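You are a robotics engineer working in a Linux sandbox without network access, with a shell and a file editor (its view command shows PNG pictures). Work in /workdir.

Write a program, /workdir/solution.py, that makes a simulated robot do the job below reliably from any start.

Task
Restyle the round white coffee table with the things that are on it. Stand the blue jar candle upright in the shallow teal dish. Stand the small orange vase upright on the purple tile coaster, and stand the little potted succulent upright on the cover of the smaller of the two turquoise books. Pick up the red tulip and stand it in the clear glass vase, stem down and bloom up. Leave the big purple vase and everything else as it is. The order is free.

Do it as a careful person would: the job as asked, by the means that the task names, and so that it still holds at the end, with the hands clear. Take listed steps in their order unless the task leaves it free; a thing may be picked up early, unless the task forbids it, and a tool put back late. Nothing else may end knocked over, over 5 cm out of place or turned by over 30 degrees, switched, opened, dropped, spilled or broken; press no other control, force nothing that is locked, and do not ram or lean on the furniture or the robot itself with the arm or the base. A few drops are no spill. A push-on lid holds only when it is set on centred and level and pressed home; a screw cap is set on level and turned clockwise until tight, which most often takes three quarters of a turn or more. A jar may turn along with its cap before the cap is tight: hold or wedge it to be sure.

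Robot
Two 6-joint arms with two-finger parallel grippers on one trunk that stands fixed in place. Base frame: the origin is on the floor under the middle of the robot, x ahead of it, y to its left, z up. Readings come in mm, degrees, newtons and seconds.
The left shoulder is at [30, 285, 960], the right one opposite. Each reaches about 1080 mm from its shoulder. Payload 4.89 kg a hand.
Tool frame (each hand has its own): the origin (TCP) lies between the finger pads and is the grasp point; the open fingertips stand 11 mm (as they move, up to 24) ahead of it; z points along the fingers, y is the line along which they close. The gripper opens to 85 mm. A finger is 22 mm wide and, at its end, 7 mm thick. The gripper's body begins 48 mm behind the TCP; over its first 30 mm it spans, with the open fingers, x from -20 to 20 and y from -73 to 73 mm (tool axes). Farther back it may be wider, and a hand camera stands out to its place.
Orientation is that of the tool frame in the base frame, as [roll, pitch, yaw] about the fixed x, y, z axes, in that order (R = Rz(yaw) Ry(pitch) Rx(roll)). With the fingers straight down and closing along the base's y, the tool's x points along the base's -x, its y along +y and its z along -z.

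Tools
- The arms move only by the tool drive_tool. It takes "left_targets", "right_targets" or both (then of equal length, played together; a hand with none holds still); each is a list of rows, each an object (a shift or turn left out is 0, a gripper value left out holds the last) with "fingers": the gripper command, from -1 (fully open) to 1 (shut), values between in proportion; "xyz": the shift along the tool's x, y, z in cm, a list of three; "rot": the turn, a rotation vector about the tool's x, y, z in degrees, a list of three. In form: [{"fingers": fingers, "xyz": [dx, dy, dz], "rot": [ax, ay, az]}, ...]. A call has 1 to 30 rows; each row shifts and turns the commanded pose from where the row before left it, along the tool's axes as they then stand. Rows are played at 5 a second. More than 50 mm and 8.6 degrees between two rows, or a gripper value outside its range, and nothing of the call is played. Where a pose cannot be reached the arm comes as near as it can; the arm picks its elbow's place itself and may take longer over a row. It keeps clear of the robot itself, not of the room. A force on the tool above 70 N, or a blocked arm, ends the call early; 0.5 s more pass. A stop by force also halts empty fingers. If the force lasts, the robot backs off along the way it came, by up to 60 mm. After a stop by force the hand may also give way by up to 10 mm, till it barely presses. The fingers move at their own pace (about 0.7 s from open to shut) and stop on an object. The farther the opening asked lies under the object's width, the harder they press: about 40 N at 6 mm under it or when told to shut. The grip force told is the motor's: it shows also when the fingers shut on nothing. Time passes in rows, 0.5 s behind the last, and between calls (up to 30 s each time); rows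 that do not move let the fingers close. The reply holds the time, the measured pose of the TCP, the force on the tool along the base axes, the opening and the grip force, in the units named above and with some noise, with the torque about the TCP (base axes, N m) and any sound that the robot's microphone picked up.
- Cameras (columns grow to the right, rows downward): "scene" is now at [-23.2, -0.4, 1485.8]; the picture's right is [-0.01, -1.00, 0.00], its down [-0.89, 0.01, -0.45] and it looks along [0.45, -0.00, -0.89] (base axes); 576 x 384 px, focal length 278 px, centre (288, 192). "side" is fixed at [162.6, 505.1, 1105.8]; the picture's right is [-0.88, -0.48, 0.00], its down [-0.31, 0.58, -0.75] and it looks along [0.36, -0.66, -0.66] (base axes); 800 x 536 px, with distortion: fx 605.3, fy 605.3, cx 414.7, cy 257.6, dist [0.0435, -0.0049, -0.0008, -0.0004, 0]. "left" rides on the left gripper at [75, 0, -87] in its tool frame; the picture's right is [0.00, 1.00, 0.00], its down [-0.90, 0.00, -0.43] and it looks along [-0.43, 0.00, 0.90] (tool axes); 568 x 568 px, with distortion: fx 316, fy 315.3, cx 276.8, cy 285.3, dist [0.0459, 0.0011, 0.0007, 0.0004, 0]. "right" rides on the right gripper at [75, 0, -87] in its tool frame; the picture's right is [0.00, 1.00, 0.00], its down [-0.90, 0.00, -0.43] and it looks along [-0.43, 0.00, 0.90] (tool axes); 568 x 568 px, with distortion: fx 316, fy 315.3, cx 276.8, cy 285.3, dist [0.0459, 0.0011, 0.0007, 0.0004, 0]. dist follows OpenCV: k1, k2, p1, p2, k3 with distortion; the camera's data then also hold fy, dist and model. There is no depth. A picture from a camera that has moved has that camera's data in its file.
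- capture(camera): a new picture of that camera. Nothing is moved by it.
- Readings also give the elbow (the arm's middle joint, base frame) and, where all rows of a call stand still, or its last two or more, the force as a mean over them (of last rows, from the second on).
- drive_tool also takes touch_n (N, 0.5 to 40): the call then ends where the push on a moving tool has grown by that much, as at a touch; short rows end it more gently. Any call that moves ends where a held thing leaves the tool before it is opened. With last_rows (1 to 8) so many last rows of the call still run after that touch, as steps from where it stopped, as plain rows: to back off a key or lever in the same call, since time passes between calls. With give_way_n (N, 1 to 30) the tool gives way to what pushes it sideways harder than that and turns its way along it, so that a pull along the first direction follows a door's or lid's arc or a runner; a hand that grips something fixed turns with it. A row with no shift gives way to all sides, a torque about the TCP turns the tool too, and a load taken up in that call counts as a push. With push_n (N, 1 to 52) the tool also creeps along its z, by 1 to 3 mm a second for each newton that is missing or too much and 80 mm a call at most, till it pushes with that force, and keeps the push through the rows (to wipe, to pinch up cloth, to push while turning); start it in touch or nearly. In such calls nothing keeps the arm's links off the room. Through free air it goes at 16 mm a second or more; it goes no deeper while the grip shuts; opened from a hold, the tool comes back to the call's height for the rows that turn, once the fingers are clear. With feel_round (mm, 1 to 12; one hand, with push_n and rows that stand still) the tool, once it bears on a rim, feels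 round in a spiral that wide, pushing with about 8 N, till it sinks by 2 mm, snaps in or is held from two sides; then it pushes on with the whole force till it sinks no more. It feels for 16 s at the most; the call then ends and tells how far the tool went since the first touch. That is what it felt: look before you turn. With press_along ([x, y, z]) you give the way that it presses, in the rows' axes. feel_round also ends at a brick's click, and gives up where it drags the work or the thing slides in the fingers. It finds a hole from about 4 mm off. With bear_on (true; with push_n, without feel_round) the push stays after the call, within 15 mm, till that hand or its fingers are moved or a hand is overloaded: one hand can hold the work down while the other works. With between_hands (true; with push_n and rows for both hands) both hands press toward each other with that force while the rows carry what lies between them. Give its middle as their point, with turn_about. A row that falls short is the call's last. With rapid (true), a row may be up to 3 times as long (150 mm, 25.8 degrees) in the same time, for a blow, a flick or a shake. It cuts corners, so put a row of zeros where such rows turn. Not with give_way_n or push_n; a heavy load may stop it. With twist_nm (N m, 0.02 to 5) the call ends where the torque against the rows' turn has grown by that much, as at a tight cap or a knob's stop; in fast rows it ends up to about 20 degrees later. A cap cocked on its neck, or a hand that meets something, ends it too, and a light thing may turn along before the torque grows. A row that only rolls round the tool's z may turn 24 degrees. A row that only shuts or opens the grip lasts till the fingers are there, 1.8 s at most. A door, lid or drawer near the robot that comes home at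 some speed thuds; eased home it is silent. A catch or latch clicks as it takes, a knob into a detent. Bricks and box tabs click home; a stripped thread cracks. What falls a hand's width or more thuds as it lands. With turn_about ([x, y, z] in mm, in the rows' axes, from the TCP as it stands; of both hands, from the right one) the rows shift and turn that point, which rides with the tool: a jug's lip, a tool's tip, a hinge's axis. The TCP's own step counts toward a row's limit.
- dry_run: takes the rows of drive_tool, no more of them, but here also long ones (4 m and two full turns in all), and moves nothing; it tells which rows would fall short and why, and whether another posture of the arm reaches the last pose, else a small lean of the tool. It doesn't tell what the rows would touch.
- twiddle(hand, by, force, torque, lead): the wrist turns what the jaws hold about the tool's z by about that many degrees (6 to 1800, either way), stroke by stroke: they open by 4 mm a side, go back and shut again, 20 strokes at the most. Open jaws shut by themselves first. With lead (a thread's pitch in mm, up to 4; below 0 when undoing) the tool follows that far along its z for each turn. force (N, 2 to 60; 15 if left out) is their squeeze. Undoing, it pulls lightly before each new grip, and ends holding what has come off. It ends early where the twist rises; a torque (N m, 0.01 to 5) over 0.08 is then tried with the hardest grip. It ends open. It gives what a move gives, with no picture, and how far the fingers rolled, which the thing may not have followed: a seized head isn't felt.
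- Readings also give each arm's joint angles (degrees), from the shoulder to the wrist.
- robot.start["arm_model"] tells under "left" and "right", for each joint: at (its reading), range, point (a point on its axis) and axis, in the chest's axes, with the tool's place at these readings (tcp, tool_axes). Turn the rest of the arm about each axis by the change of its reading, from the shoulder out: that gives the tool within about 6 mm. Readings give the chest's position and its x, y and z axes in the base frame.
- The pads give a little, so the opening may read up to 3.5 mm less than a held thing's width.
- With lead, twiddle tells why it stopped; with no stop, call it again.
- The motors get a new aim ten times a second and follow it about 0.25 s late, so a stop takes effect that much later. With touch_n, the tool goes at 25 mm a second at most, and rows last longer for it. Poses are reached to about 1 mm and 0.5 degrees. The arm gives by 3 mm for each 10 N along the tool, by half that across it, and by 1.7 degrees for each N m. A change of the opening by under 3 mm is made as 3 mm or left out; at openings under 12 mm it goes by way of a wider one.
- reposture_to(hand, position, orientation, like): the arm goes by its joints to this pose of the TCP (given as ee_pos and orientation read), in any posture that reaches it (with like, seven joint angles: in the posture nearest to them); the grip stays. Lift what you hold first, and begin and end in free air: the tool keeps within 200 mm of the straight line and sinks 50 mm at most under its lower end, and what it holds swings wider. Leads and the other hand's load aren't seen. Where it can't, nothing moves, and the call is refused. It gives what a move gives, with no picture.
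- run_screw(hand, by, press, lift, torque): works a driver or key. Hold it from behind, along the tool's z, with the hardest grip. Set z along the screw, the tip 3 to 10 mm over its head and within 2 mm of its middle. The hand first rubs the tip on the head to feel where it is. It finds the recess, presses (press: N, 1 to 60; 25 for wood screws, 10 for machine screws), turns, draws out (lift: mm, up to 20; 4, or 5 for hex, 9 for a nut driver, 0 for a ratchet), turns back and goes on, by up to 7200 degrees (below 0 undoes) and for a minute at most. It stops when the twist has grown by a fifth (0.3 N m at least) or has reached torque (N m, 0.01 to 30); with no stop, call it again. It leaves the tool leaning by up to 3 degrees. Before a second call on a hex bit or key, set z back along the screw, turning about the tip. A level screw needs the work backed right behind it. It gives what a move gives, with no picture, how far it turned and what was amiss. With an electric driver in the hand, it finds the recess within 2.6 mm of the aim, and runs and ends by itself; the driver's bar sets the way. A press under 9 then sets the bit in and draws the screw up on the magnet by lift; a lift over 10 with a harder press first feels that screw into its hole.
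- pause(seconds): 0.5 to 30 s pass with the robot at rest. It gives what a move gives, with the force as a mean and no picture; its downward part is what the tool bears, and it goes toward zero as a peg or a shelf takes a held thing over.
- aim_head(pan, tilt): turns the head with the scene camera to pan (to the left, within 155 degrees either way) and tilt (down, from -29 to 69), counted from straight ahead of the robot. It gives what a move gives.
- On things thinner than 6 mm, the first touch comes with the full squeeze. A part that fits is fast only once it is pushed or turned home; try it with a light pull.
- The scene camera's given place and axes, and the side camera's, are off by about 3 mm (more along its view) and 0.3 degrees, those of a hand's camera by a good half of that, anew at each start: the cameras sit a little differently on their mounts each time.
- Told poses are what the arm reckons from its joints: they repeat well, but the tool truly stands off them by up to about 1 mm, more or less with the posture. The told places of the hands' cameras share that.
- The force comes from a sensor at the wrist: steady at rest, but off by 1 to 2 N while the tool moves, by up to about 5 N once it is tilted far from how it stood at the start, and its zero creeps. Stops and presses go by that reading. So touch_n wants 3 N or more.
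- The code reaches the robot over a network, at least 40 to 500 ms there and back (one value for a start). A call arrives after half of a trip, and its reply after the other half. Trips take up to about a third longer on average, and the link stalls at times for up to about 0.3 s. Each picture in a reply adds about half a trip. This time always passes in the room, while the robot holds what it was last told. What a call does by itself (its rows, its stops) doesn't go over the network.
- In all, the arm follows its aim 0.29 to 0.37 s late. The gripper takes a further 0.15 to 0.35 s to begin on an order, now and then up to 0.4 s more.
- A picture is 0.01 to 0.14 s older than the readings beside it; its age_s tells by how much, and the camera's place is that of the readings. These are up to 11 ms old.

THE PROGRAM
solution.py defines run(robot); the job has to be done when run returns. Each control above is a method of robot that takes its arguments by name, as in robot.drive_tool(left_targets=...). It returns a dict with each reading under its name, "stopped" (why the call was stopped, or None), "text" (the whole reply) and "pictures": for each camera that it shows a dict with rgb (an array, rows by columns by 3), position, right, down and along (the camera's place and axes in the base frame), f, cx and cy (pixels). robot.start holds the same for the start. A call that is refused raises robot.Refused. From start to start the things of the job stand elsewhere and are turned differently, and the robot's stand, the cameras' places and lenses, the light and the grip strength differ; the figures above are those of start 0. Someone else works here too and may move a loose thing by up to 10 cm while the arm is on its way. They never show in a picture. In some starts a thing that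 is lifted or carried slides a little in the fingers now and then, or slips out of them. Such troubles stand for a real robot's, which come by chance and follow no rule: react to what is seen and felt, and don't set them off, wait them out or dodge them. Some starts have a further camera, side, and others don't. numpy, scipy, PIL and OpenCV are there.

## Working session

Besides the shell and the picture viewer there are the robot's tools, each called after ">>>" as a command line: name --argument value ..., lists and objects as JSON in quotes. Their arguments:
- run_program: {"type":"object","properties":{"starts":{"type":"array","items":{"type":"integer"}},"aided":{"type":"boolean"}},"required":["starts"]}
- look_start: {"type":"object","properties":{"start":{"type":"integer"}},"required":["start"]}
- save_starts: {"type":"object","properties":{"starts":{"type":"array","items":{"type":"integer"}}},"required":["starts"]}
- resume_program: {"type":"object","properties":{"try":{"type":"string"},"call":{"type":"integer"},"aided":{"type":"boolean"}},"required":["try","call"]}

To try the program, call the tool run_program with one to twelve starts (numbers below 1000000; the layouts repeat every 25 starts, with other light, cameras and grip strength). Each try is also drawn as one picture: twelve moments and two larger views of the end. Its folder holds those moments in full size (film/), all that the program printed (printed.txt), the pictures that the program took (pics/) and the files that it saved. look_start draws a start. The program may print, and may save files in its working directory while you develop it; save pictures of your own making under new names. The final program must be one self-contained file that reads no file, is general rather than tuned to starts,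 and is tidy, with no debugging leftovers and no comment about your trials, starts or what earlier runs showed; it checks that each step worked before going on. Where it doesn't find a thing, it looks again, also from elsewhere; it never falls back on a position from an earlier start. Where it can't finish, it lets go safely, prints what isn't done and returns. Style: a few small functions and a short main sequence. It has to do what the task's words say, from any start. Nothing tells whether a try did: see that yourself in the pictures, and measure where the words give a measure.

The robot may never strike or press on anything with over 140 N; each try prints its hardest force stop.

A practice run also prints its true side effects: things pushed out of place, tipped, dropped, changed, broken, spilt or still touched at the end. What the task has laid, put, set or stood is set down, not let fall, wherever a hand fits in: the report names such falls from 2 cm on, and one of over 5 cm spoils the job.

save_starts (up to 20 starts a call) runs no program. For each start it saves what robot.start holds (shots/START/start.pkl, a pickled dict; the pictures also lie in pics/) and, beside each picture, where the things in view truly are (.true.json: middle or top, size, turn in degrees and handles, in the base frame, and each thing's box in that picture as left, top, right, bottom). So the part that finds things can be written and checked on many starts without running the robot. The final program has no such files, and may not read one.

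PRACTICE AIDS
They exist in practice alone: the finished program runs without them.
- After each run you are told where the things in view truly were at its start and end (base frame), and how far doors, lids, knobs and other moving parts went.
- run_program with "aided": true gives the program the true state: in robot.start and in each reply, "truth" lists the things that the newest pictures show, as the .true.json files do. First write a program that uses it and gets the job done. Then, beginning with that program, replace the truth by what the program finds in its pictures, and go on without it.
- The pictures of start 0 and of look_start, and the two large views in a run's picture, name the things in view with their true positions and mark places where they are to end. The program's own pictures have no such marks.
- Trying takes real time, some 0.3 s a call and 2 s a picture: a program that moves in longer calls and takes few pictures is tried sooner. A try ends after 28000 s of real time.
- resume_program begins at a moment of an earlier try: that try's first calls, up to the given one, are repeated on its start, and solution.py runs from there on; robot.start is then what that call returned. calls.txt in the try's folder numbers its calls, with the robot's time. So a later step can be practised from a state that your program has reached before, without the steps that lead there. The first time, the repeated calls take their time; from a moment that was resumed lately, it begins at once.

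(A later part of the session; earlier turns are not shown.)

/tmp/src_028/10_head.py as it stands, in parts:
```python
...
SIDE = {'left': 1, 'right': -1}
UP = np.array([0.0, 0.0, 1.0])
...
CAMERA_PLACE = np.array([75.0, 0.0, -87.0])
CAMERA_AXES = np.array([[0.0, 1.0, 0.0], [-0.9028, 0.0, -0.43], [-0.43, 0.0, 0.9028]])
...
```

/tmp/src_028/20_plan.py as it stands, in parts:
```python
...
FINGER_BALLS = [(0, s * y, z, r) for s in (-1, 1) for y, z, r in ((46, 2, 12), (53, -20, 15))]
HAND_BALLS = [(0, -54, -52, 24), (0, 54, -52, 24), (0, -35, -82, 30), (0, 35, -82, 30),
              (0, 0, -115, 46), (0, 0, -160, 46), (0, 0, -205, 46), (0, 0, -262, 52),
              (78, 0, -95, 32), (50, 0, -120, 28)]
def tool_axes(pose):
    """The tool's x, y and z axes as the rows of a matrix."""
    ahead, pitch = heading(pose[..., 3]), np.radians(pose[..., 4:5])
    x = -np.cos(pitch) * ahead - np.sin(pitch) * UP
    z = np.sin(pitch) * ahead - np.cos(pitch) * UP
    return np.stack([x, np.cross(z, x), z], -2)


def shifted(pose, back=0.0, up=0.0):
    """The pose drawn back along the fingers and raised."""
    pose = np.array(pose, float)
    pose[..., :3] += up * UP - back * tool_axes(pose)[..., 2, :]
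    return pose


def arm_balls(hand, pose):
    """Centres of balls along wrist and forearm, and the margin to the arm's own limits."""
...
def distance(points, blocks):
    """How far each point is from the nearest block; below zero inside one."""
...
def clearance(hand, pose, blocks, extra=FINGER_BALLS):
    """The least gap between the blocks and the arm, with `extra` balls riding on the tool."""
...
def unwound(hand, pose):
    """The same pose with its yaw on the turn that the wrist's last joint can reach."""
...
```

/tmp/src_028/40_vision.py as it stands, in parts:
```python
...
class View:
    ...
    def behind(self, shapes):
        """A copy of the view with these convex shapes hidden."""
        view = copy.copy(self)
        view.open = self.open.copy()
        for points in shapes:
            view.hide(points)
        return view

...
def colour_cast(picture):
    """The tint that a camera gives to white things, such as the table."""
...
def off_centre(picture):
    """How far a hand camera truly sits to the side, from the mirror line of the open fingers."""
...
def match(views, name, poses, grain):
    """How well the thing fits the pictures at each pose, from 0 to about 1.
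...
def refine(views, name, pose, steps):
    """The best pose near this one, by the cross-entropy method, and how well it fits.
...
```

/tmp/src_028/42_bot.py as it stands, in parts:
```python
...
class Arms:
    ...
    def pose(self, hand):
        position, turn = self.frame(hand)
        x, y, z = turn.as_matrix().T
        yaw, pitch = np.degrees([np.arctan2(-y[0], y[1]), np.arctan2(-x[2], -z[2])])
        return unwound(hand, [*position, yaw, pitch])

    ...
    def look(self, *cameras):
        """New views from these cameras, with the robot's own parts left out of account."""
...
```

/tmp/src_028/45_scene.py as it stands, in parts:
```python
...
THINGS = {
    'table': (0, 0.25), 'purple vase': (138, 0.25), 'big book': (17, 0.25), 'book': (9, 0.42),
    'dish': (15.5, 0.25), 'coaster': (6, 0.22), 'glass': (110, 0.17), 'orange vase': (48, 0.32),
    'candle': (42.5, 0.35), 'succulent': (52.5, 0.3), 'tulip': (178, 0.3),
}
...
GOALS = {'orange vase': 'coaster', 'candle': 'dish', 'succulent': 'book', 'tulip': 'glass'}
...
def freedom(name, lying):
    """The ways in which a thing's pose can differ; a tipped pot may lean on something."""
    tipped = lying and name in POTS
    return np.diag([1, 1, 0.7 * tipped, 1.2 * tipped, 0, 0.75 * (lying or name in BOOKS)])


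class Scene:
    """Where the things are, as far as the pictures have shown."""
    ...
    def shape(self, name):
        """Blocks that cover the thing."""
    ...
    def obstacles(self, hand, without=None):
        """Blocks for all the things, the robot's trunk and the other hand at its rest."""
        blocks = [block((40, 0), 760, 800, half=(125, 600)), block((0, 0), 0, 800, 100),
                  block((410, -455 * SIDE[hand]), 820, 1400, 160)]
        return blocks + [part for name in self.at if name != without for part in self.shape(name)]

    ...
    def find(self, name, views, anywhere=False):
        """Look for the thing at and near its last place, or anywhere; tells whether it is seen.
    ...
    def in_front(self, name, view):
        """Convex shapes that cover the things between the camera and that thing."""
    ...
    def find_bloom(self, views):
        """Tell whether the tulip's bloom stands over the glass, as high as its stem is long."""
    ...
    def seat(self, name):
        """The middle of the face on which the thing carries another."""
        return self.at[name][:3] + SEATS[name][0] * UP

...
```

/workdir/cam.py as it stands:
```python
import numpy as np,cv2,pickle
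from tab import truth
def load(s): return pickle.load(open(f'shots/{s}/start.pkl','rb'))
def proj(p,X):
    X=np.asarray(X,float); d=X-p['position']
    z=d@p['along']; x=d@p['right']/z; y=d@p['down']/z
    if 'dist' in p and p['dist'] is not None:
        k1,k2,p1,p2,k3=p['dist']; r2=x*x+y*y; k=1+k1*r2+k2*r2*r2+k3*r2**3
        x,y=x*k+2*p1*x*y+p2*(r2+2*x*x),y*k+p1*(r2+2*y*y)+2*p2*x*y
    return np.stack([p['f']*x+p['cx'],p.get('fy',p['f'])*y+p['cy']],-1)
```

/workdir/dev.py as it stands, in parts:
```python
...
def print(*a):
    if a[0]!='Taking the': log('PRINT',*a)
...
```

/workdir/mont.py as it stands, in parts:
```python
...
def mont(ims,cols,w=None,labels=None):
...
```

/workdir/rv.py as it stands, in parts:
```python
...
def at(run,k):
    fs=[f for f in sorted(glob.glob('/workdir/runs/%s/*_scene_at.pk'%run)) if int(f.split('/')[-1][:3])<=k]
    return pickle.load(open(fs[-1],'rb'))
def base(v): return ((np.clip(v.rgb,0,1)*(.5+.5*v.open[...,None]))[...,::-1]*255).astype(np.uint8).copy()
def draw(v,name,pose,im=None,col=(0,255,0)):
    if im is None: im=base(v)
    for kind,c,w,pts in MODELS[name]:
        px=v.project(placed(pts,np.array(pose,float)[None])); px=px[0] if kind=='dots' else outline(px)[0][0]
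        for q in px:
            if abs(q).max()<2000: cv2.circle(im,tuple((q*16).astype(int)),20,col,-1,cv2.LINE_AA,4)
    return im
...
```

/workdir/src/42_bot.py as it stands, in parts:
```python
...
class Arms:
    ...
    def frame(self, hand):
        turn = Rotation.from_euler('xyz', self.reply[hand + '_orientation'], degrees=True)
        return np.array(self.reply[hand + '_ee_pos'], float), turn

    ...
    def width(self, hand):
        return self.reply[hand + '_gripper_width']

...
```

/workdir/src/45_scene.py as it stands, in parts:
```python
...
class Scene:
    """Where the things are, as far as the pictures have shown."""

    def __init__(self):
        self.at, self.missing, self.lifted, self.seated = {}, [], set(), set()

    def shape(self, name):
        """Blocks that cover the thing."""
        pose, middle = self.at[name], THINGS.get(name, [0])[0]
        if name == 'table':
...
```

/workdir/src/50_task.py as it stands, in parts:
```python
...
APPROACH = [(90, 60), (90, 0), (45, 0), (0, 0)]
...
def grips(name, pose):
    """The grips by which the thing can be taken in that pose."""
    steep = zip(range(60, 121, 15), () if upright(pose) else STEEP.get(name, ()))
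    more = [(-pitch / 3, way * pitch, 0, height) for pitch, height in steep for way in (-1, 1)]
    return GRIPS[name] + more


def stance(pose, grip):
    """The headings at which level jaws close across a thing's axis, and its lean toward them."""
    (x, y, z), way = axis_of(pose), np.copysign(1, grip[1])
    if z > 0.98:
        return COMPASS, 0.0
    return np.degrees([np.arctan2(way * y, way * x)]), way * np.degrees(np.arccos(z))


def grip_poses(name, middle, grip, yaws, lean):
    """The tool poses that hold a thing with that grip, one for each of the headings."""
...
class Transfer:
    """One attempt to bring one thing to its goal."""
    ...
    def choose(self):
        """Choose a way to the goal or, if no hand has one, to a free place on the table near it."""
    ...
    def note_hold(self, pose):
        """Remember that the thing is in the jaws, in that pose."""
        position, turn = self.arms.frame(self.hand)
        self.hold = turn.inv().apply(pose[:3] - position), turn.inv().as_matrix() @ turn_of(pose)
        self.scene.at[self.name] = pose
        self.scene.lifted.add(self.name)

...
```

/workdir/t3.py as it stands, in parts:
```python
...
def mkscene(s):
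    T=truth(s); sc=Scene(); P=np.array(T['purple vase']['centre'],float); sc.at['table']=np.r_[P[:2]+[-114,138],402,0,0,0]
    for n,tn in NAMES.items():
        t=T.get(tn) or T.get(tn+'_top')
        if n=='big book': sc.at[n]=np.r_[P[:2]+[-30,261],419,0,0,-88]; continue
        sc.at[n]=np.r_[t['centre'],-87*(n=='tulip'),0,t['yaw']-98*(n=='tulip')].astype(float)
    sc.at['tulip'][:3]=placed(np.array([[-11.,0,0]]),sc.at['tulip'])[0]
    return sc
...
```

View /workdir/runs/029_start150/film.png

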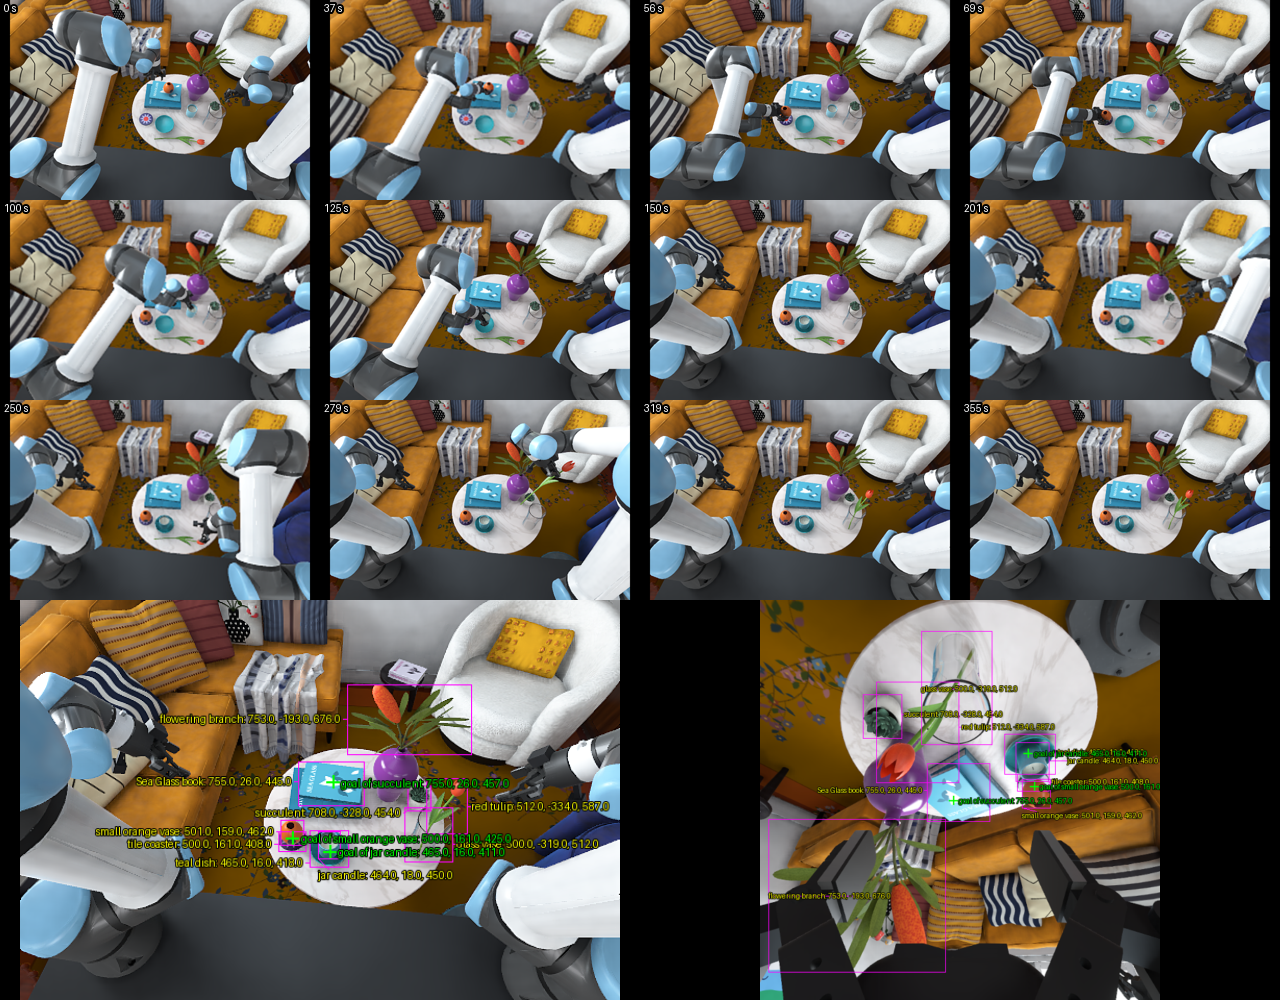

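```bash
cd /workdir && cp solution.py solution_029.py && cp -r src /tmp/src_029; ls runs/029_start150/pics | head -100 | tr '\n' ' '; cat t3.py; sed -n 75,110p runs/029_start150/calls.txt | cut -c1-150
```

```text
000_left.json 000_left.png 000_right.json 000_right.png 000_scene.json 000_scene.png 000_side.json 000_side.png 004_scene.json 004_scene.png 005_left.json 005_left.png 006_right.json 006_right.png 010_left.json 010_left.png 013_left.json 013_left.png 015_left.json 015_left.png 018_left.json 018_left.png 021_scene.json 021_scene.png 022_left.json 022_left.png 023_right.json 023_right.png 026_scene.json 026_scene.png 027_left.json 027_left.png 028_right.json 028_right.png 035_scene.json 035_scene.png 036_left.json 036_left.png 037_right.json 037_right.png 045_scene.json 045_scene.png 046_left.json 046_left.png 047_right.json 047_right.png 051_left.json 051_left.png 054_left.json 054_left.png 056_left.json 056_left.png 059_left.json 059_left.png 062_scene.json 062_scene.png 063_left.json 063_left.png 064_right.json 064_right.png 066_scene.json 066_scene.png 067_left.json 067_left.png 068_right.json 068_right.png 074_scene.json 074_scene.png 075_left.json 075_left.png 076_right.json 076_right.png 083_scene.json 083_scene.png 084_left.json 084_left.png 085_right.json 085_right.png 089_right.json 089_right.png 091_right.json 091_right.png 093_scene.json 093_scene.png 094_left.json 094_left.png 095_right.json 095_right.png 097_scene.json 097_scene.png 098_left.json 098_left.png 099_right.json 099_right.png 103_right.json 103_right.png 105_right.json 105_right.png 107_scene.json 107_scene.png exec(open('solution.py').read())
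import sys,time
from cam import truth
np.set_printoptions(suppress=True,precision=0,linewidth=200)
NAMES={'orange vase':'small orange vase','candle':'jar candle','succulent':'succulent','dish':'teal dish','coaster':'tile coaster','glass':'glass vase','purple vase':'purple vase','book':'Sea Glass book','big book':'Coastal Houses book','tulip':'red tulip'}
def mkscene(s):
    T=truth(s); sc=Scene(); P=np.array(T['purple vase']['centre'],float); sc.at['table']=np.r_[P[:2]+[-114,138],402,0,0,0]
    for n,tn in NAMES.items():
        t=T.get(tn) or T.get(tn+'_top')
        if n=='big book': sc.at[n]=np.r_[P[:2]+[-30,261],419,0,0,-88]; continue
        sc.at[n]=np.r_[t['centre'],-87*(n=='tulip'),0,t['yaw']-98*(n=='tulip')].astype(float)
    sc.at['tulip'][:3]=placed(np.array([[-11.,0,0]]),sc.at['tulip'])[0]
    return sc
if __name__=='__main__':
  for s in range(int(sys.argv[1]),25,2):
    sc=mkscene(s); o=[]
    todo=list(GOALS)
    while todo:
        n=todo.pop(0)
        t=Transfer(None,sc,n,0); t0=time.time()
        try:
            t.choose(); h=t.hand; B=sc.obstacles(h,n)
            c1=min(clearance(h,shifted(t.pick,*a),B) for a in APPROACH); c2=min(clearance(h,shifted(t.place,*a),B) for a in APPROACH)
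            find_path(h,lookout(h),shifted(t.pick,*APPROACH[0]),sc.obstacles(h))
            ax=tool_axes(t.pick); t.hold=(ax@(sc.at[n][:3]-t.pick[:3]),ax@turn_of(sc.at[n]))
            class A:
                def pose(s,h): return shifted(t.pick,up=40)
            t.arms=A(); P=[]; t.move=lambda p,s:P.append(p); t.carry(glance(n,t.standing(t.spot(t.offset),t.place[3])))
            sc.at[n]=np.r_[t.spot(t.offset)+THINGS[n][0]*UP,0,0,0]
            if t.goal=='table' and len(o)<6: todo.insert(0,n); o.append('RELAY')
            if n=='tulip': sc.at['bloom']=sc.at.pop(n)+[60,0,150,0,0,0]
            find_path(h,shifted(t.place,*APPROACH[0]),lookout(h),sc.obstacles(h))
            o.append('%s p%d y%.0f>%.0f c%.0f/%.0f z%.0f%s %.0fs'%(h[0],t.grip[1],t.pick[3],t.place[3],c1,c2,P[0][:,2].max(),' o%.0f'%length(t.offset) if t.offset.any() else '',time.time()-t0))
        except Trouble as e: o.append('TROUBLE %s %s'%(n,e))
    print(s,' | '.join(o))
75 171.1 s drive_tool
76 171.4 s capture
77 174.1 s drive_tool
78 174.5 s capture
79 175.1 s capture
80 175.6 s capture
81 183.0 s drive_tool
82 183.3 s capture
83 183.8 s capture
84 184.4 s capture
85 201.3 s drive_tool
86 202.5 s drive_tool
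87 202.8 s capture
88 206.7 s drive_tool
89 207.1 s capture
90 209.8 s drive_tool
91 210.1 s capture
92 210.6 s capture
93 211.2 s capture
94 218.0 s drive_tool
95 218.4 s capture
96 219.0 s capture
97 219.5 s capture
98 231.5 s capture
99 232.1 s capture
100 232.6 s capture
101 250.4 s drive_tool
102 252.5 s drive_tool
103 253.0 s capture
104 257.4 s drive_tool
105 257.7 s capture
106 261.3 s drive_tool
107 261.6 s capture
108 265.9 s drive_tool
109 266.2 s capture
110 268.3 s drive_tool
```

```bash
cd /workdir && cat > t15.py <<'EOF'
from t10 import *
sc=mkscene(0)
for n in ('orange vase','candle'): sc.at[n]=np.r_[sc.seat(GOALS[n])+THINGS[n][0]*UP,0,0,0]
name='succulent'; sc.at[name][:2]=708,-328
print({k:v[:2] for k,v in sc.at.items()})
t=Transfer(None,sc,name,0); st=sc.at[name]
def why(hand,pose):
    balls=np.array(HAND_BALLS+FINGER_BALLS,float); arm,margin=arm_balls(hand,pose)
    pts=np.concatenate([pose[:3]+balls[:,:3]@tool_axes(pose),arm]); rad=np.r_[balls[:,3],[56]*8]; out=[(float(margin),'limit',0)]
    for n in sc.at:
        if n!=name:
            for j,b in enumerate(sc.shape(n)):
                d=distance(pts,[b])-rad; out.append((float(d.min()),n+str(j),int(d.argmin())))
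    return [(round(a),b,c) for a,b,c in sorted(out)[:3]]
for hand in SIDE:
    for g in grips(name,st)+[(0,p,0,h) for p,h in ((60,50),(75,52),(-75,52))]:
        y,l=stance(st,g); P=unwound(hand,grip_poses(name,st[:3],g,y,l)); S=np.array([shifted(P,*a) for a in APPROACH+[(0,40)]])
        C=clearance(hand,S,sc.obstacles(hand,name)); b=C.min(0); i=b.argmax()
        print(hand,g,P[i],C[:,i],why(hand,S[C[:,i].argmin(),i]))
for tr in range(6):
    t=Transfer(None,sc,name,tr)
    try: t.choose(); print(tr,t.goal,t.hand,t.grip,t.pick,t.place)
    except Trouble as e: print(tr,e)
EOF
python3 t15.py
```

```text
{'table': array([636., -77.]), 'orange vase': array([500., 161.]), 'candle': array([465.,  16.]), 'succulent': array([ 708., -328.]), 'dish': array([465.,  16.]), 'coaster': array([500., 161.]), 'glass': array([ 500., -319.]), 'purple vase': array([ 750., -215.]), 'book': array([755.,  26.]), 'big book': array([720.,  46.]), 'tulip': array([ 367., -101.])}
left (8, 45, 0, 55) [ 708. -328.  456.  -40.   45.] [-29. -24. -34. -32. -35.] [(-35, 'purple vase3', 3), (-28, 'purple vase2', 1), (-14, 'limit', 0)]
left (5, 53, 0, 53) [ 708. -328.  454.  -45.   53.] [-32. -25. -30. -38. -37.] [(-38, 'limit', 0), (-34, 'purple vase1', 1), (-27, 'purple vase2', 3)]
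left (5, 35, 0, 57) [ 708. -328.  458.  -35.   35.] [-28. -28. -25. -34. -32.] [(-34, 'limit', 0), (-27, 'purple vase1', 1), (-23, 'purple vase2', 3)]
left (0, 20, 0, 60) [ 708. -328.  462.  -40.   20.] [-29. -49. -40. -50. -45.] [(-50, 'limit', 0), (-32, 'purple vase3', 3), (-27, 'purple vase2', 1)]
left (-3, 0, 0, 60) [ 708. -328.  462. -180.    0.] [-104. -104. -104. -107. -100.] [(-107, 'limit', 0), (-76, 'purple vase5', 7), (-28, 'purple vase2', 0)]
left (3, -35, 0, 57) [ 708. -328.  458. -215.  -35.] [-32. -28. -25. -34. -32.] [(-34, 'limit', 0), (-27, 'purple vase1', 0), (-23, 'purple vase2', 2)]
left (6, -45, 0, 55) [ 708. -328.  456.  140.  -45.] [-29. -24. -34. -32. -35.] [(-35, 'purple vase3', 2), (-28, 'purple vase2', 0), (-21, 'limit', 0)]
left (6, -60, 0, 50) [ 708. -328.  452.  125.  -60.] [-44. -29. -31. -50. -34.] [(-50, 'limit', 0), (-32, 'purple vase1', 2), (-18, 'purple vase0', 0)]
left (0, 60, 0, 50) [ 708. -328.  452.  -55.   60.] [-44. -29. -31. -50. -34.] [(-50, 'limit', 0), (-32, 'purple vase1', 3), (-18, 'purple vase0', 1)]
left (0, 75, 0, 52) [ 708. -328.  454.  -50.   75.] [-29. -48. -46. -88. -65.] [(-88, 'limit', 0), (-67, 'big book0', 18), (-58, 'table0', 16)]
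left (0, -75, 0, 52) [ 708. -328.  454.  130.  -75.] [-29. -48. -46. -88. -65.] [(-88, 'limit', 0), (-67, 'big book0', 18), (-58, 'table0', 16)]
right (8, 45, 0, 55) [ 708. -328.  456.   75.   45.] [63. 80. 67. 34. 37.] [(34, 'glass1', 16), (35, 'table0', 8), (48, 'purple vase1', 10)]
right (5, 53, 0, 53) [ 708. -328.  454.  100.   53.] [78. 49. 55. 16. 19.] [(16, 'table0', 8), (30, 'purple vase1', 10), (35, 'purple vase0', 10)]
right (5, 35, 0, 57) [ 708. -328.  458.   80.   35.] [29. 58. 58. 32. 33.] [(29, 'purple vase5', 4), (74, 'purple vase3', 10), (84, 'glass1', 1)]
right (0, 20, 0, 60) [ 708. -328.  462.   45.   20.] [-16.  -0.  -0. -14. -15.] [(-16, 'purple vase5', 4), (43, 'purple vase3', 12), (63, 'glass1', 1)]
right (-3, 0, 0, 60) [ 708. -328.  462. -180.    0.] [-91. -91. -91. -76. -91.] [(-91, 'purple vase5', 14), (-18, 'purple vase3', 10), (-13, 'limit', 0)]
right (3, -35, 0, 57) [ 708. -328.  458. -130.  -35.] [-30.  13.   5. -26.  -5.] [(-30, 'purple vase5', 8), (42, 'glass1', 0), (67, 'purple vase3', 10)]
right (6, -45, 0, 55) [ 708. -328.  456. -120.  -45.] [ 2. 35. 31.  7. 12.] [(2, 'purple vase5', 8), (52, 'glass1', 0), (81, 'glass0', 11)]
right (6, -60, 0, 50) [ 708. -328.  452. -115.  -60.] [42. 42. 40. 36. 39.] [(36, 'table0', 10), (40, 'limit', 0), (40, 'glass1', 16)]
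right (0, 60, 0, 50) [ 708. -328.  452.  105.   60.] [50. 23. 38. -2. 17.] [(-2, 'table0', 8), (28, 'purple vase1', 10), (31, 'purple vase0', 10)]
right (0, 75, 0, 52) [ 708. -328.  454.   35.   75.] [ -1.  -8. -20. -31.  -2.] [(-31, 'table0', 8), (24, 'glass0', 16), (27, 'purple vase1', 12)]
right (0, -75, 0, 52) [ 708. -328.  454. -105.  -75.] [ 8.  8. 12.  3.  3.] [(3, 'limit', 0), (35, 'table0', 4), (48, 'purple vase1', 12)]
0 book right (8, 45, 0, 55) [ 708. -328.  456.   75.   45.] [755.  26. 509. -15.  45.]
1 book right (8, 45, 0, 55) [ 708. -328.  456.   75.   45.] [755.  26. 509. -15.  45.]
2 book right (8, 45, 0, 55) [ 708. -328.  456.   75.   45.] [730.  46. 509.   5.  45.]
3 book right (8, 45, 0, 55) [ 708. -328.  456.   75.   45.] [755.  26. 509. -15.  45.]
4 book right (8, 45, 0, 55) [ 708. -328.  456.   75.   45.] [725.  26. 509.   5.  45.]
5 book right (8, 45, 0, 55) [ 708. -328.  456.   75.   45.] [730.  46. 509.   5.  45.]
```

```bash
cd /workdir && cat runs/029_start150/pics/091_right.json; echo; cat mont.py; cat > rp.py <<'EOF'
# views from the pics/ of a plain run
from rv import *
import json
from PIL import Image
def pic(run,k):
    f=glob.glob('/workdir/runs/%s/pics/%s*.json'%(run,k if isinstance(k,str) else '%03d_'%k))[0]
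    p=json.load(open(f)); p['rgb']=np.array(Image.open(f[:-4]+'png').convert('RGB')); p['cam']=f.split('_')[-1][:-5]; return p
class Replay(Arms):
    def __init__(s,run):
        s.run=run; s.white={}; s.side_shift={h:off_centre(pic(run,'000_'+h)) for h in SIDE}; s.reply={}; s.robot=s
        for h in SIDE: s.put(pic(run,'000_'+h))
    def put(s,p,w=85):
        h=p['cam']
        if h in SIDE:
            R=np.array([p[a] for a in ('right','down','along')]).T@CAMERA_AXES; r=Rotation.from_matrix(R)
            s.reply[h+'_ee_pos']=np.array(p['position'])-r.apply(CAMERA_PLACE); s.reply[h+'_orientation']=r.as_euler('xyz',degrees=True); s.reply[h+'_gripper_width']=w
    def capture(s,camera): return {'pictures':{camera:s.P[camera]}}
    def views(s,*ks):
        s.P={}
        for k in ks: p=pic(s.run,k); s.put(p); s.P[p['cam']]=p
        return s.look(*s.P)
def sv(sc,views):
    sc.missing=[n for n in THINGS if not (n=='tulip' and sc.find_bloom(views)) and not sc.find(n,views,True)]
EOF
cat > t16.py <<'EOF'
from rp import *
a=Replay('029_start150'); sc=Scene()
def rep(tag,views):
    print(tag,sc.missing,*['%s %s %.2f'%(n,sc.at[n],match([v.behind(sc.in_front(n,v)) for v in views],n,sc.at[n][None],.7)[0]) for n in ('succulent','purple vase','glass','table')],sep='\n  ')
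for ks in ((4,5,6),(45,46,47),(83,84,85)):
    V=a.views(*ks); sv(sc,V)
rep('83',V)
for ks,anyw in (((89,),0),((91,),0),((93,94,95),1)):
    V=a.views(*ks); print(sc.find('succulent',V,anyw)); rep(ks,V)
V=a.views(97,98,99); sv(sc,V); rep(97,V); pickle.dump(sc.at,open('/tmp/at150.pk','wb'))
EOF
python3 t16.py
```

```text
{"position": [628.6, -541.2, 529.3], "right": [-1.0, 0.0031, 0.0008], "down": [0.0017, 0.3347, 0.9424], "along": [0.0027, 0.9424, -0.3347], "f": 316.0, "cx": 276.8, "cy": 285.3, "fy": 315.3, "dist": [0.0459, 0.0011, 0.0007, 0.0004, 0], "model": "radial", "age_s": 0.025}
import cv2,numpy as np,sys
def mont(ims,cols,w=None,labels=None):
    out=[]
    for i,im in enumerate(ims):
        if isinstance(im,str): im=cv2.imread(im)
        if w: im=cv2.resize(im,(w,int(im.shape[0]*w/im.shape[1])),interpolation=cv2.INTER_AREA if w<im.shape[1] else cv2.INTER_CUBIC)
        im=im.copy()
        if labels: cv2.putText(im,str(labels[i]),(5,18),0,0.6,(0,0,0),3);cv2.putText(im,str(labels[i]),(5,18),0,0.6,(0,255,255),1)
        out.append(im)
    H=max(o.shape[0] for o in out);W=max(o.shape[1] for o in out)
    rows=(len(out)+cols-1)//cols
    M=np.zeros((rows*H,cols*W,3),np.uint8)
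    for i,o in enumerate(out): M[i//cols*H:i//cols*H+o.shape[0],i%cols*W:i%cols*W+o.shape[1]]=o
    return M
83
  []
  succulent [ 626.8 -361.6  454.5    0.     0.     0. ] 0.44
  purple vase [ 750.9 -214.1  540.     0.     0.     0. ] 0.28
  glass [ 497.3 -322.6  512.     0.     0.     0. ] 0.40
  table [635.7 -77.9 402.    0.    0.    0. ] 0.33
True
(89,)
  []
  succulent [ 629.  -362.9  454.5    0.     0.     0. ] 0.25
  purple vase [ 750.9 -214.1  540.     0.     0.     0. ] 0.00
  glass [ 497.3 -322.6  512.     0.     0.     0. ] 0.16
  table [635.7 -77.9 402.    0.    0.    0. ] 0.03
False
(91,)
  []
  succulent [ 629.  -362.9  454.5    0.     0.     0. ] 0.13
  purple vase [ 750.9 -214.1  540.     0.     0.     0. ] 0.00
  glass [ 497.3 -322.6  512.     0.     0.     0. ] 0.02
  table [635.7 -77.9 402.    0.    0.    0. ] 0.01
True
(93, 94, 95)
  []
  succulent [ 474.8  -12.   441.2 -140.7    0.   221.7] 0.40
  purple vase [ 750.9 -214.1  540.     0.     0.     0. ] 0.28
  glass [ 497.3 -322.6  512.     0.     0.     0. ] 0.06
  table [635.7 -77.9 402.    0.    0.    0. ] 0.39
97
  []
  succulent [ 477.8  -13.9  433.5 -149.     0.   221.4] 0.36
  purple vase [ 750.1 -213.9  540.     0.     0.     0. ] 0.28
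  glass [ 497.5 -322.5  512.     0.     0.     0. ] 0.41
  table [635.5 -72.9 402.    0.    0.    0. ] 0.33
```

```bash
cd /workdir && cat > t17.py <<'EOF'
from rp import *
a=Replay('029_start150'); sc=Scene(); sc.at=pickle.load(open('/tmp/at150.pk','rb'))
for ks in ((4,5,6),): a.views(*ks)
false=sc.at['succulent'].copy(); true=np.array([708,-328,454.5,0,0,0.]); ims=[]
a.views(83,84,85)
for ks in ((89,),(91,),(93,94,95),(97,98,99)):
    V=a.views(*ks)
    for at_ in (true,false):
        sc.at['succulent']=at_; W=[v.behind(sc.in_front('succulent',v)) for v in V]
        print(ks,at_,'masked',match(W,'succulent',at_[None],.7)*100,'plain',match(V,'succulent',at_[None],.7)*100,[round(match([v],'succulent',at_[None],.7)[0],2) for v in V],refine(W,'succulent',at_,2*freedom('succulent',0))[1])
    for v in V:
        im=base(v); draw(v,'succulent',true,im); draw(v,'succulent',false,im,(255,0,255)); ims.append(im)
cv2.imwrite('v/f150.png',mont(ims,4,480))
EOF
python3 t17.py
```

```text
(89,) [ 708.  -328.   454.5    0.     0.     0. ] masked [9.8] plain [9.8] [np.float64(0.1)] 0.11001985117962414
(89,) [ 477.8  -13.9  433.5 -149.     0.   221.4] masked [40.3] plain [40.3] [np.float64(0.4)] 0.4187995362999007
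(91,) [ 708.  -328.   454.5    0.     0.     0. ] masked [23.1] plain [23.1] [np.float64(0.23)] 0.24722678257585176
(91,) [ 477.8  -13.9  433.5 -149.     0.   221.4] masked [30.2] plain [30.2] [np.float64(0.3)] 0.3150583328779112
(93, 94, 95) [ 708.  -328.   454.5    0.     0.     0. ] masked [29.3] plain [28.5] [np.float64(0.57), np.float64(0.3), np.float64(0.21)] 0.28615203811423423
(93, 94, 95) [ 477.8  -13.9  433.5 -149.     0.   221.4] masked [39.9] plain [37.5] [np.float64(0.3), np.float64(0.32), np.float64(0.41)] 0.4078674255040246
(97, 98, 99) [ 708.  -328.   454.5    0.     0.     0. ] masked [41.] plain [38.1] [np.float64(0.58), np.float64(0.27), np.float64(0.32)] 0.425940148531011
(97, 98, 99) [ 477.8  -13.9  433.5 -149.     0.   221.4] masked [36.3] plain [32.] [np.float64(0.29), np.float64(0.31), np.float64(0.3)] 0.3716162028342902
```

View /workdir/v/f150.png

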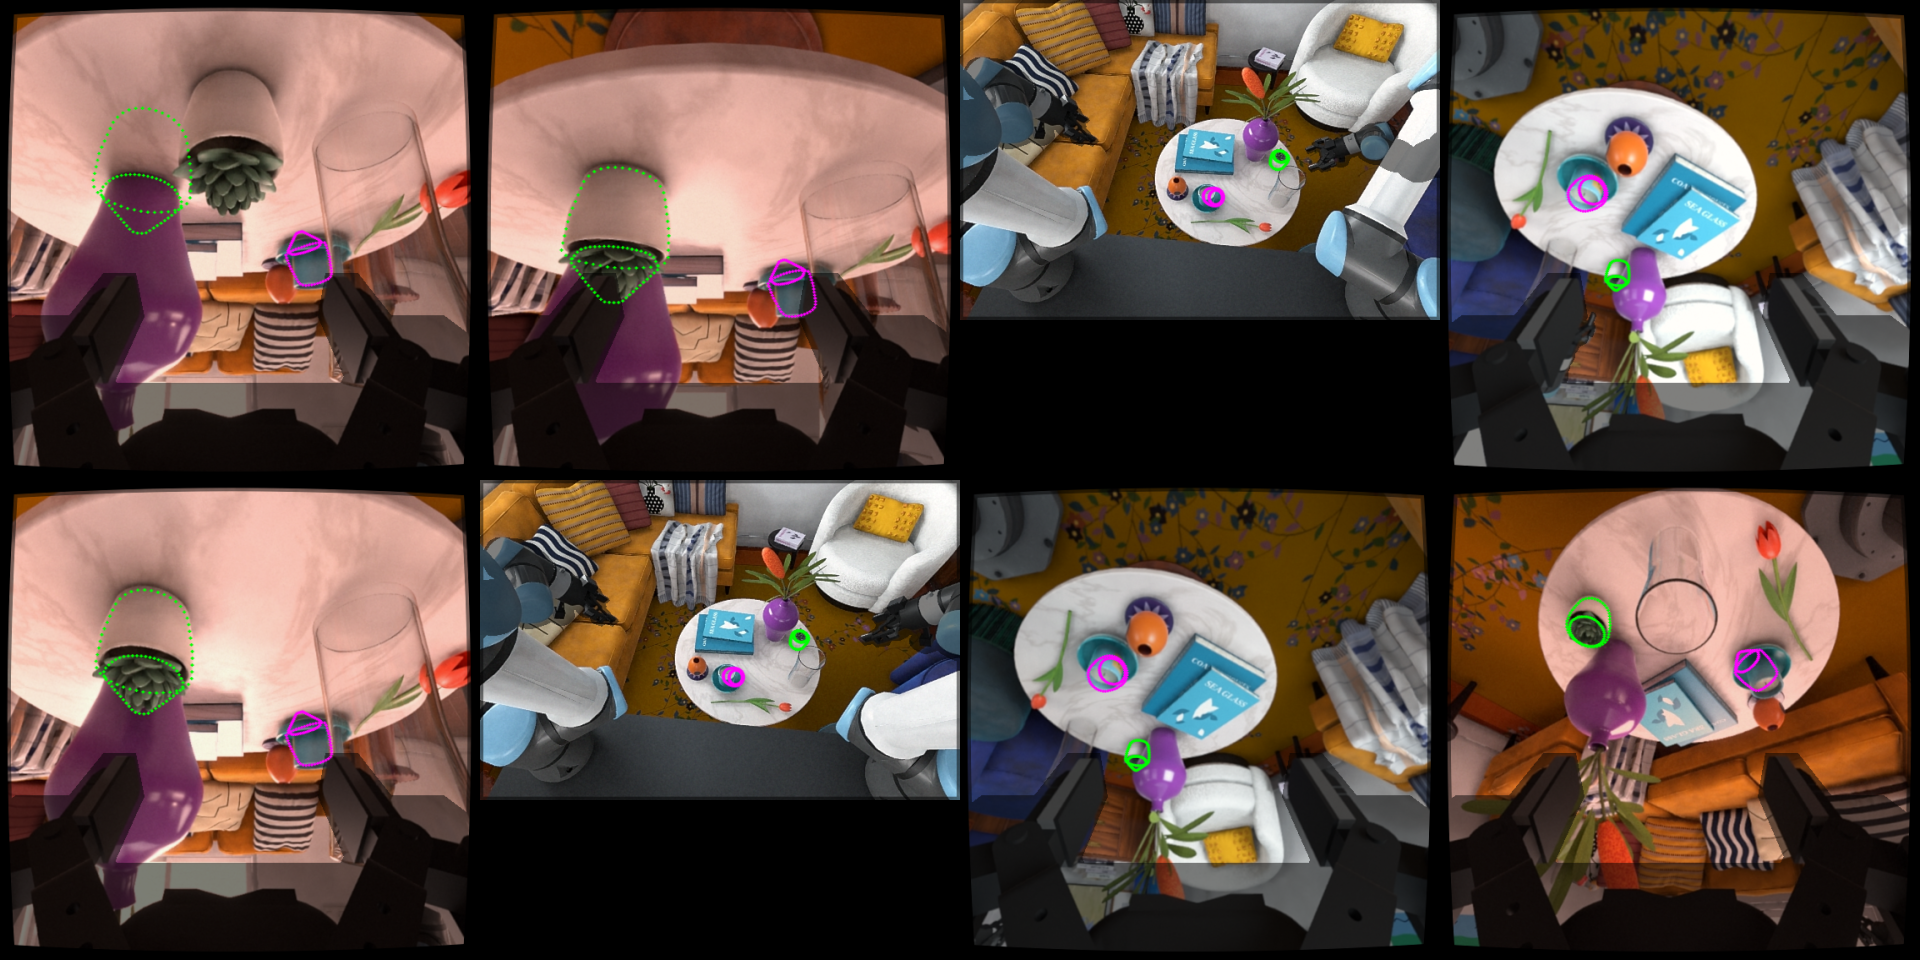

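```bash
cd /workdir && cat > t18.py <<'EOF'
from rp import *
ims=[]
for k in ('000_right',6,47,85,89,99):
    p=pic('029_start150',k); print(k,colour_cast(p)*100); px=p['rgb'].astype(float); top=px.max(-1); w=(90<top)&(top<250)&(px.min(-1)>.72*top); print(w.mean())
    ims.append(p['rgb'][...,::-1])
    if k in (6,99): im=p['rgb'][...,::-1].copy(); im[w]=(0,255,0); ims.append(im)
cv2.imwrite('v/f150.png',mont(ims,4,400))
for d in sorted(glob.glob('runs/029_*')+glob.glob('runs/026_*')):
    print(d,*[colour_cast(pic(d[5:],k))*100 for k in (4,5,6)])
EOF
python3 t18.py
```

```text
000_right [ 95.8 103.6  99.7]
0.03438367883356477
6 [103.  101.6  95.9]
0.03358398631223963
47 [100.5 102.5  97.1]
0.037548353501289426
85 [100.6 102.5  97.3]
0.0337327663162071
89 [110.  104.   87.4]
0.014667228724459433
99 [ 99.6 102.2  97.7]
0.029359254116246777
runs/026_start100 [105.6  98.9  95.5] [104.2  97.7  98.1] [ 98.4  99.  102.7]
runs/026_start101 [ 97.2  99.8 102.9] [ 99.   99.5 101.5] [102.8  98.9  98.4]
runs/026_start102 [ 99.3 100.2 100.5] [101.9  99.8  98.2] [ 99.5  99.3 101.4]
runs/026_start103 [101.5 100.   98.4] [103.   99.2  97.8] [101.2  98.7 100.3]
runs/026_start104 [100.7  99.  100.3] [ 94.9  99.8 105.3] [ 97.7  99.4 103. ]
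runs/026_start105 [100.1  99.4 100.4] [ 99.1  98.9 102. ] [ 99.   99.1 102. ]
runs/026_start106 [101.2  98.6 100.2] [100.1  99.7 100.2] [101.2  98.5 100.4]
runs/026_start107 [ 98.6 100.1 101.1] [ 97.5  99.9 102.6] [102.9  98.7  98.6]
runs/026_start108 [101.9  99.2  98.9] [101.3  99.1  99.6] [105.2  99.   96. ]
runs/026_start109 [102.4  99.2  98.2] [ 96.9  99.7 103.3] [102.9  98.8  98.4]
runs/026_start110 [ 94.9  99.5 105.5] [ 92.7  99.7 107.6] [ 98.1  99.8 102.2]
runs/026_start111 [101.5 100.4  98. ] [100.   99.5 100.5] [ 98.7 101.2 100.1]
runs/029_start140 [102.4  98.9  98.7] [ 97.   99.8 103.2] [101.   99.4  99.7]
runs/029_start141 [102.7  99.8  97.6] [ 99.8  99.3 100.8] [101.1  99.4  99.7]
runs/029_start142 [101.3 100.   98.4] [100.8  99.3  99.9] [ 99.7  99.5 101. ]
runs/029_start143 [101.8  98.6  99.5] [ 99.4 100.  100.5] [100.   99.1 101.2]
runs/029_start144 [ 97.7 100.2 102.1] [ 99.7  99.5 100.8] [ 97.7  99.4 102.9]
runs/029_start145 [ 97.1 100.2 102.3] [ 96.4 100.  103.6] [ 98.6  99.6 101.9]
runs/029_start146 [ 95.6  99.6 104.8] [100.2  99.2 100.5] [ 96.6  98.4 105.2]
runs/029_start147 [100.3  99.4 100.2] [ 97.6  99.4 103. ] [100.8  99.3 100.1]
runs/029_start148 [101.3 100.2  98.5] [101.   99.2  99.7] [102.1  98.7  99.3]
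runs/029_start149 [ 97.7  98.9 103.3] [100.4  98.9 100.7] [ 99.4  99.1 101.6]
runs/029_start150 [ 99.1  99.8 101. ] [ 98.  100.3 101.7] [103.  101.6  95.9]
runs/029_start151 [ 96.6 100.  103.2] [ 97.7  99.3 103. ] [ 99.4  98.8 101.9]
```

View /workdir/v/f150.png

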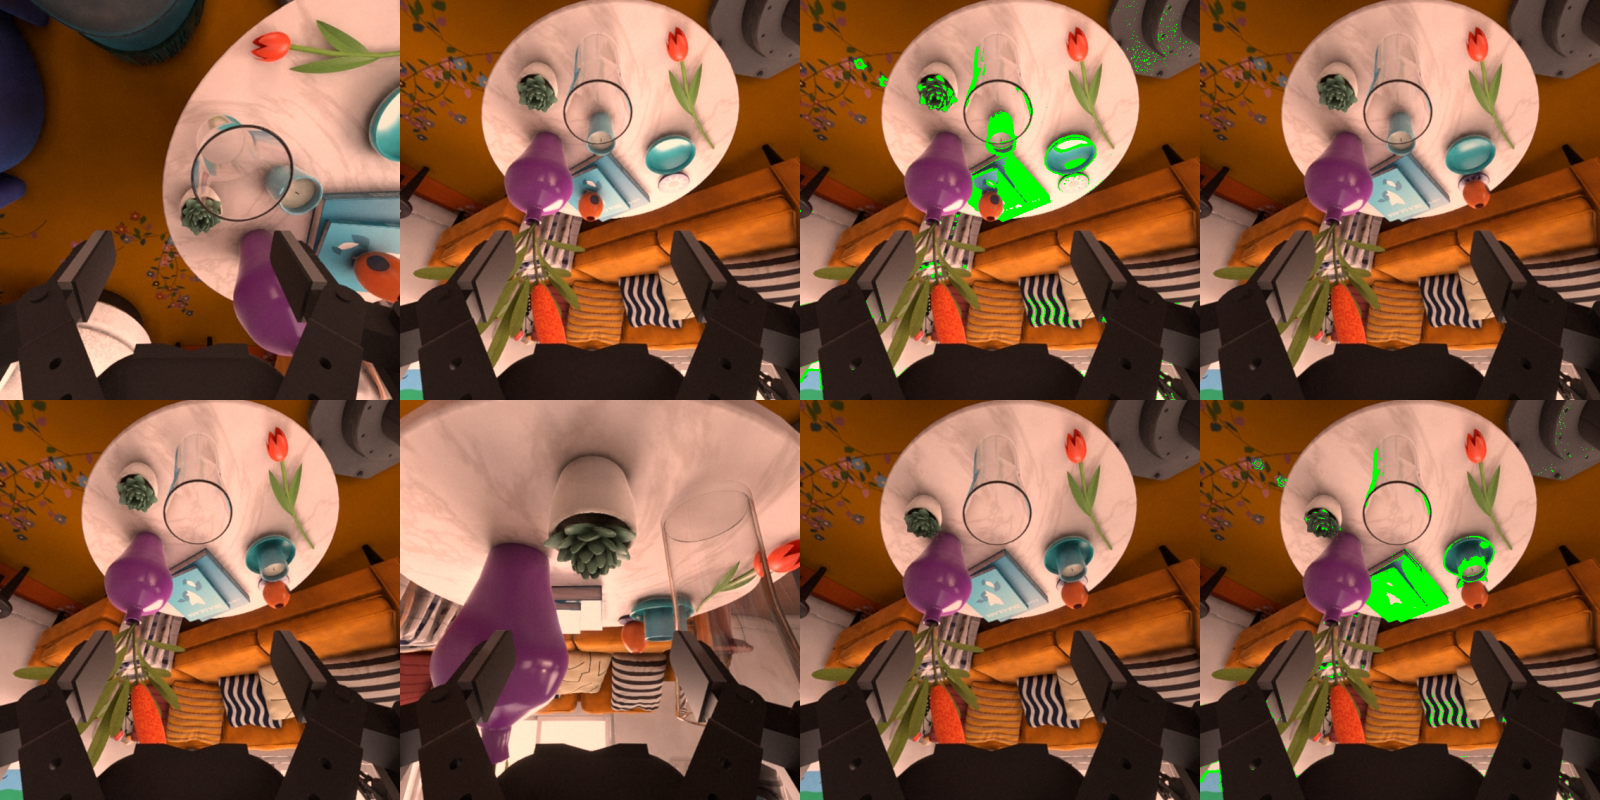

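>>> save_starts --starts '[1000,1001,1002,1003,1004,1005,1006,1007,1008,1009,1010,1011,1012,1013,1014,1015,1016,1017,1018,1019]'

```text
shots/1000: start.pkl, pics/000_scene.true.json, pics/000_right.true.json, pics/000_left.true.json, pics/000_side.true.json
shots/1001: start.pkl, pics/000_scene.true.json, pics/000_right.true.json, pics/000_left.true.json, pics/000_side.true.json
shots/1002: start.pkl, pics/000_scene.true.json, pics/000_right.true.json, pics/000_left.true.json, pics/000_side.true.json
shots/1003: start.pkl, pics/000_scene.true.json, pics/000_right.true.json, pics/000_left.true.json, pics/000_side.true.json
shots/1004: start.pkl, pics/000_scene.true.json, pics/000_right.true.json, pics/000_left.true.json, pics/000_side.true.json
shots/1005: start.pkl, pics/000_scene.true.json, pics/000_right.true.json, pics/000_left.true.json, pics/000_side.true.json
shots/1006: start.pkl, pics/000_scene.true.json, pics/000_right.true.json, pics/000_left.true.json, pics/000_side.true.json
shots/1007: start.pkl, pics/000_scene.true.json, pics/000_right.true.json, pics/000_left.true.json, pics/000_side.true.json
shots/1008: start.pkl, pics/000_scene.true.json, pics/000_right.true.json, pics/000_left.true.json, pics/000_side.true.json
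shots/1009: start.pkl, pics/000_scene.true.json, pics/000_right.true.json, pics/000_left.true.json, pics/000_side.true.json
shots/1010: start.pkl, pics/000_scene.true.json, pics/000_right.true.json, pics/000_left.true.json, pics/000_side.true.json
shots/1011: start.pkl, pics/000_scene.true.json, pics/000_right.true.json, pics/000_left.true.json, pics/000_side.true.json
shots/1012: start.pkl, pics/000_scene.true.json, pics/000_right.true.json, pics/000_left.true.json, pics/000_side.true.json
shots/1013: start.pkl, pics/000_scene.true.json, pics/000_right.true.json, pics/000_left.true.json, pics/000_side.true.json
shots/1014: start.pkl, pics/000_scene.true.json, pics/000_right.true.json, pics/000_left.true.json, pics/000_side.true.json
shots/1015: start.pkl, pics/000_scene.true.json, pics/000_right.true.json, pics/000_left.true.json, pics/000_side.true.json
shots/1016: start.pkl, pics/000_scene.true.json, pics/000_right.true.json, pics/000_left.true.json, pics/000_side.true.json
shots/1017: start.pkl, pics/000_scene.true.json, pics/000_right.true.json, pics/000_left.true.json, pics/000_side.true.json
shots/1018: start.pkl, pics/000_scene.true.json, pics/000_right.true.json, pics/000_left.true.json, pics/000_side.true.json
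shots/1019: start.pkl, pics/000_scene.true.json, pics/000_right.true.json, pics/000_left.true.json, pics/000_side.true.json
```

```bash
cd /workdir; ls shots | wc -l; df -h /workdir | tail -1; nproc
```

```text
60
/dev/vda        252G   19G   63G  24% /
2
```

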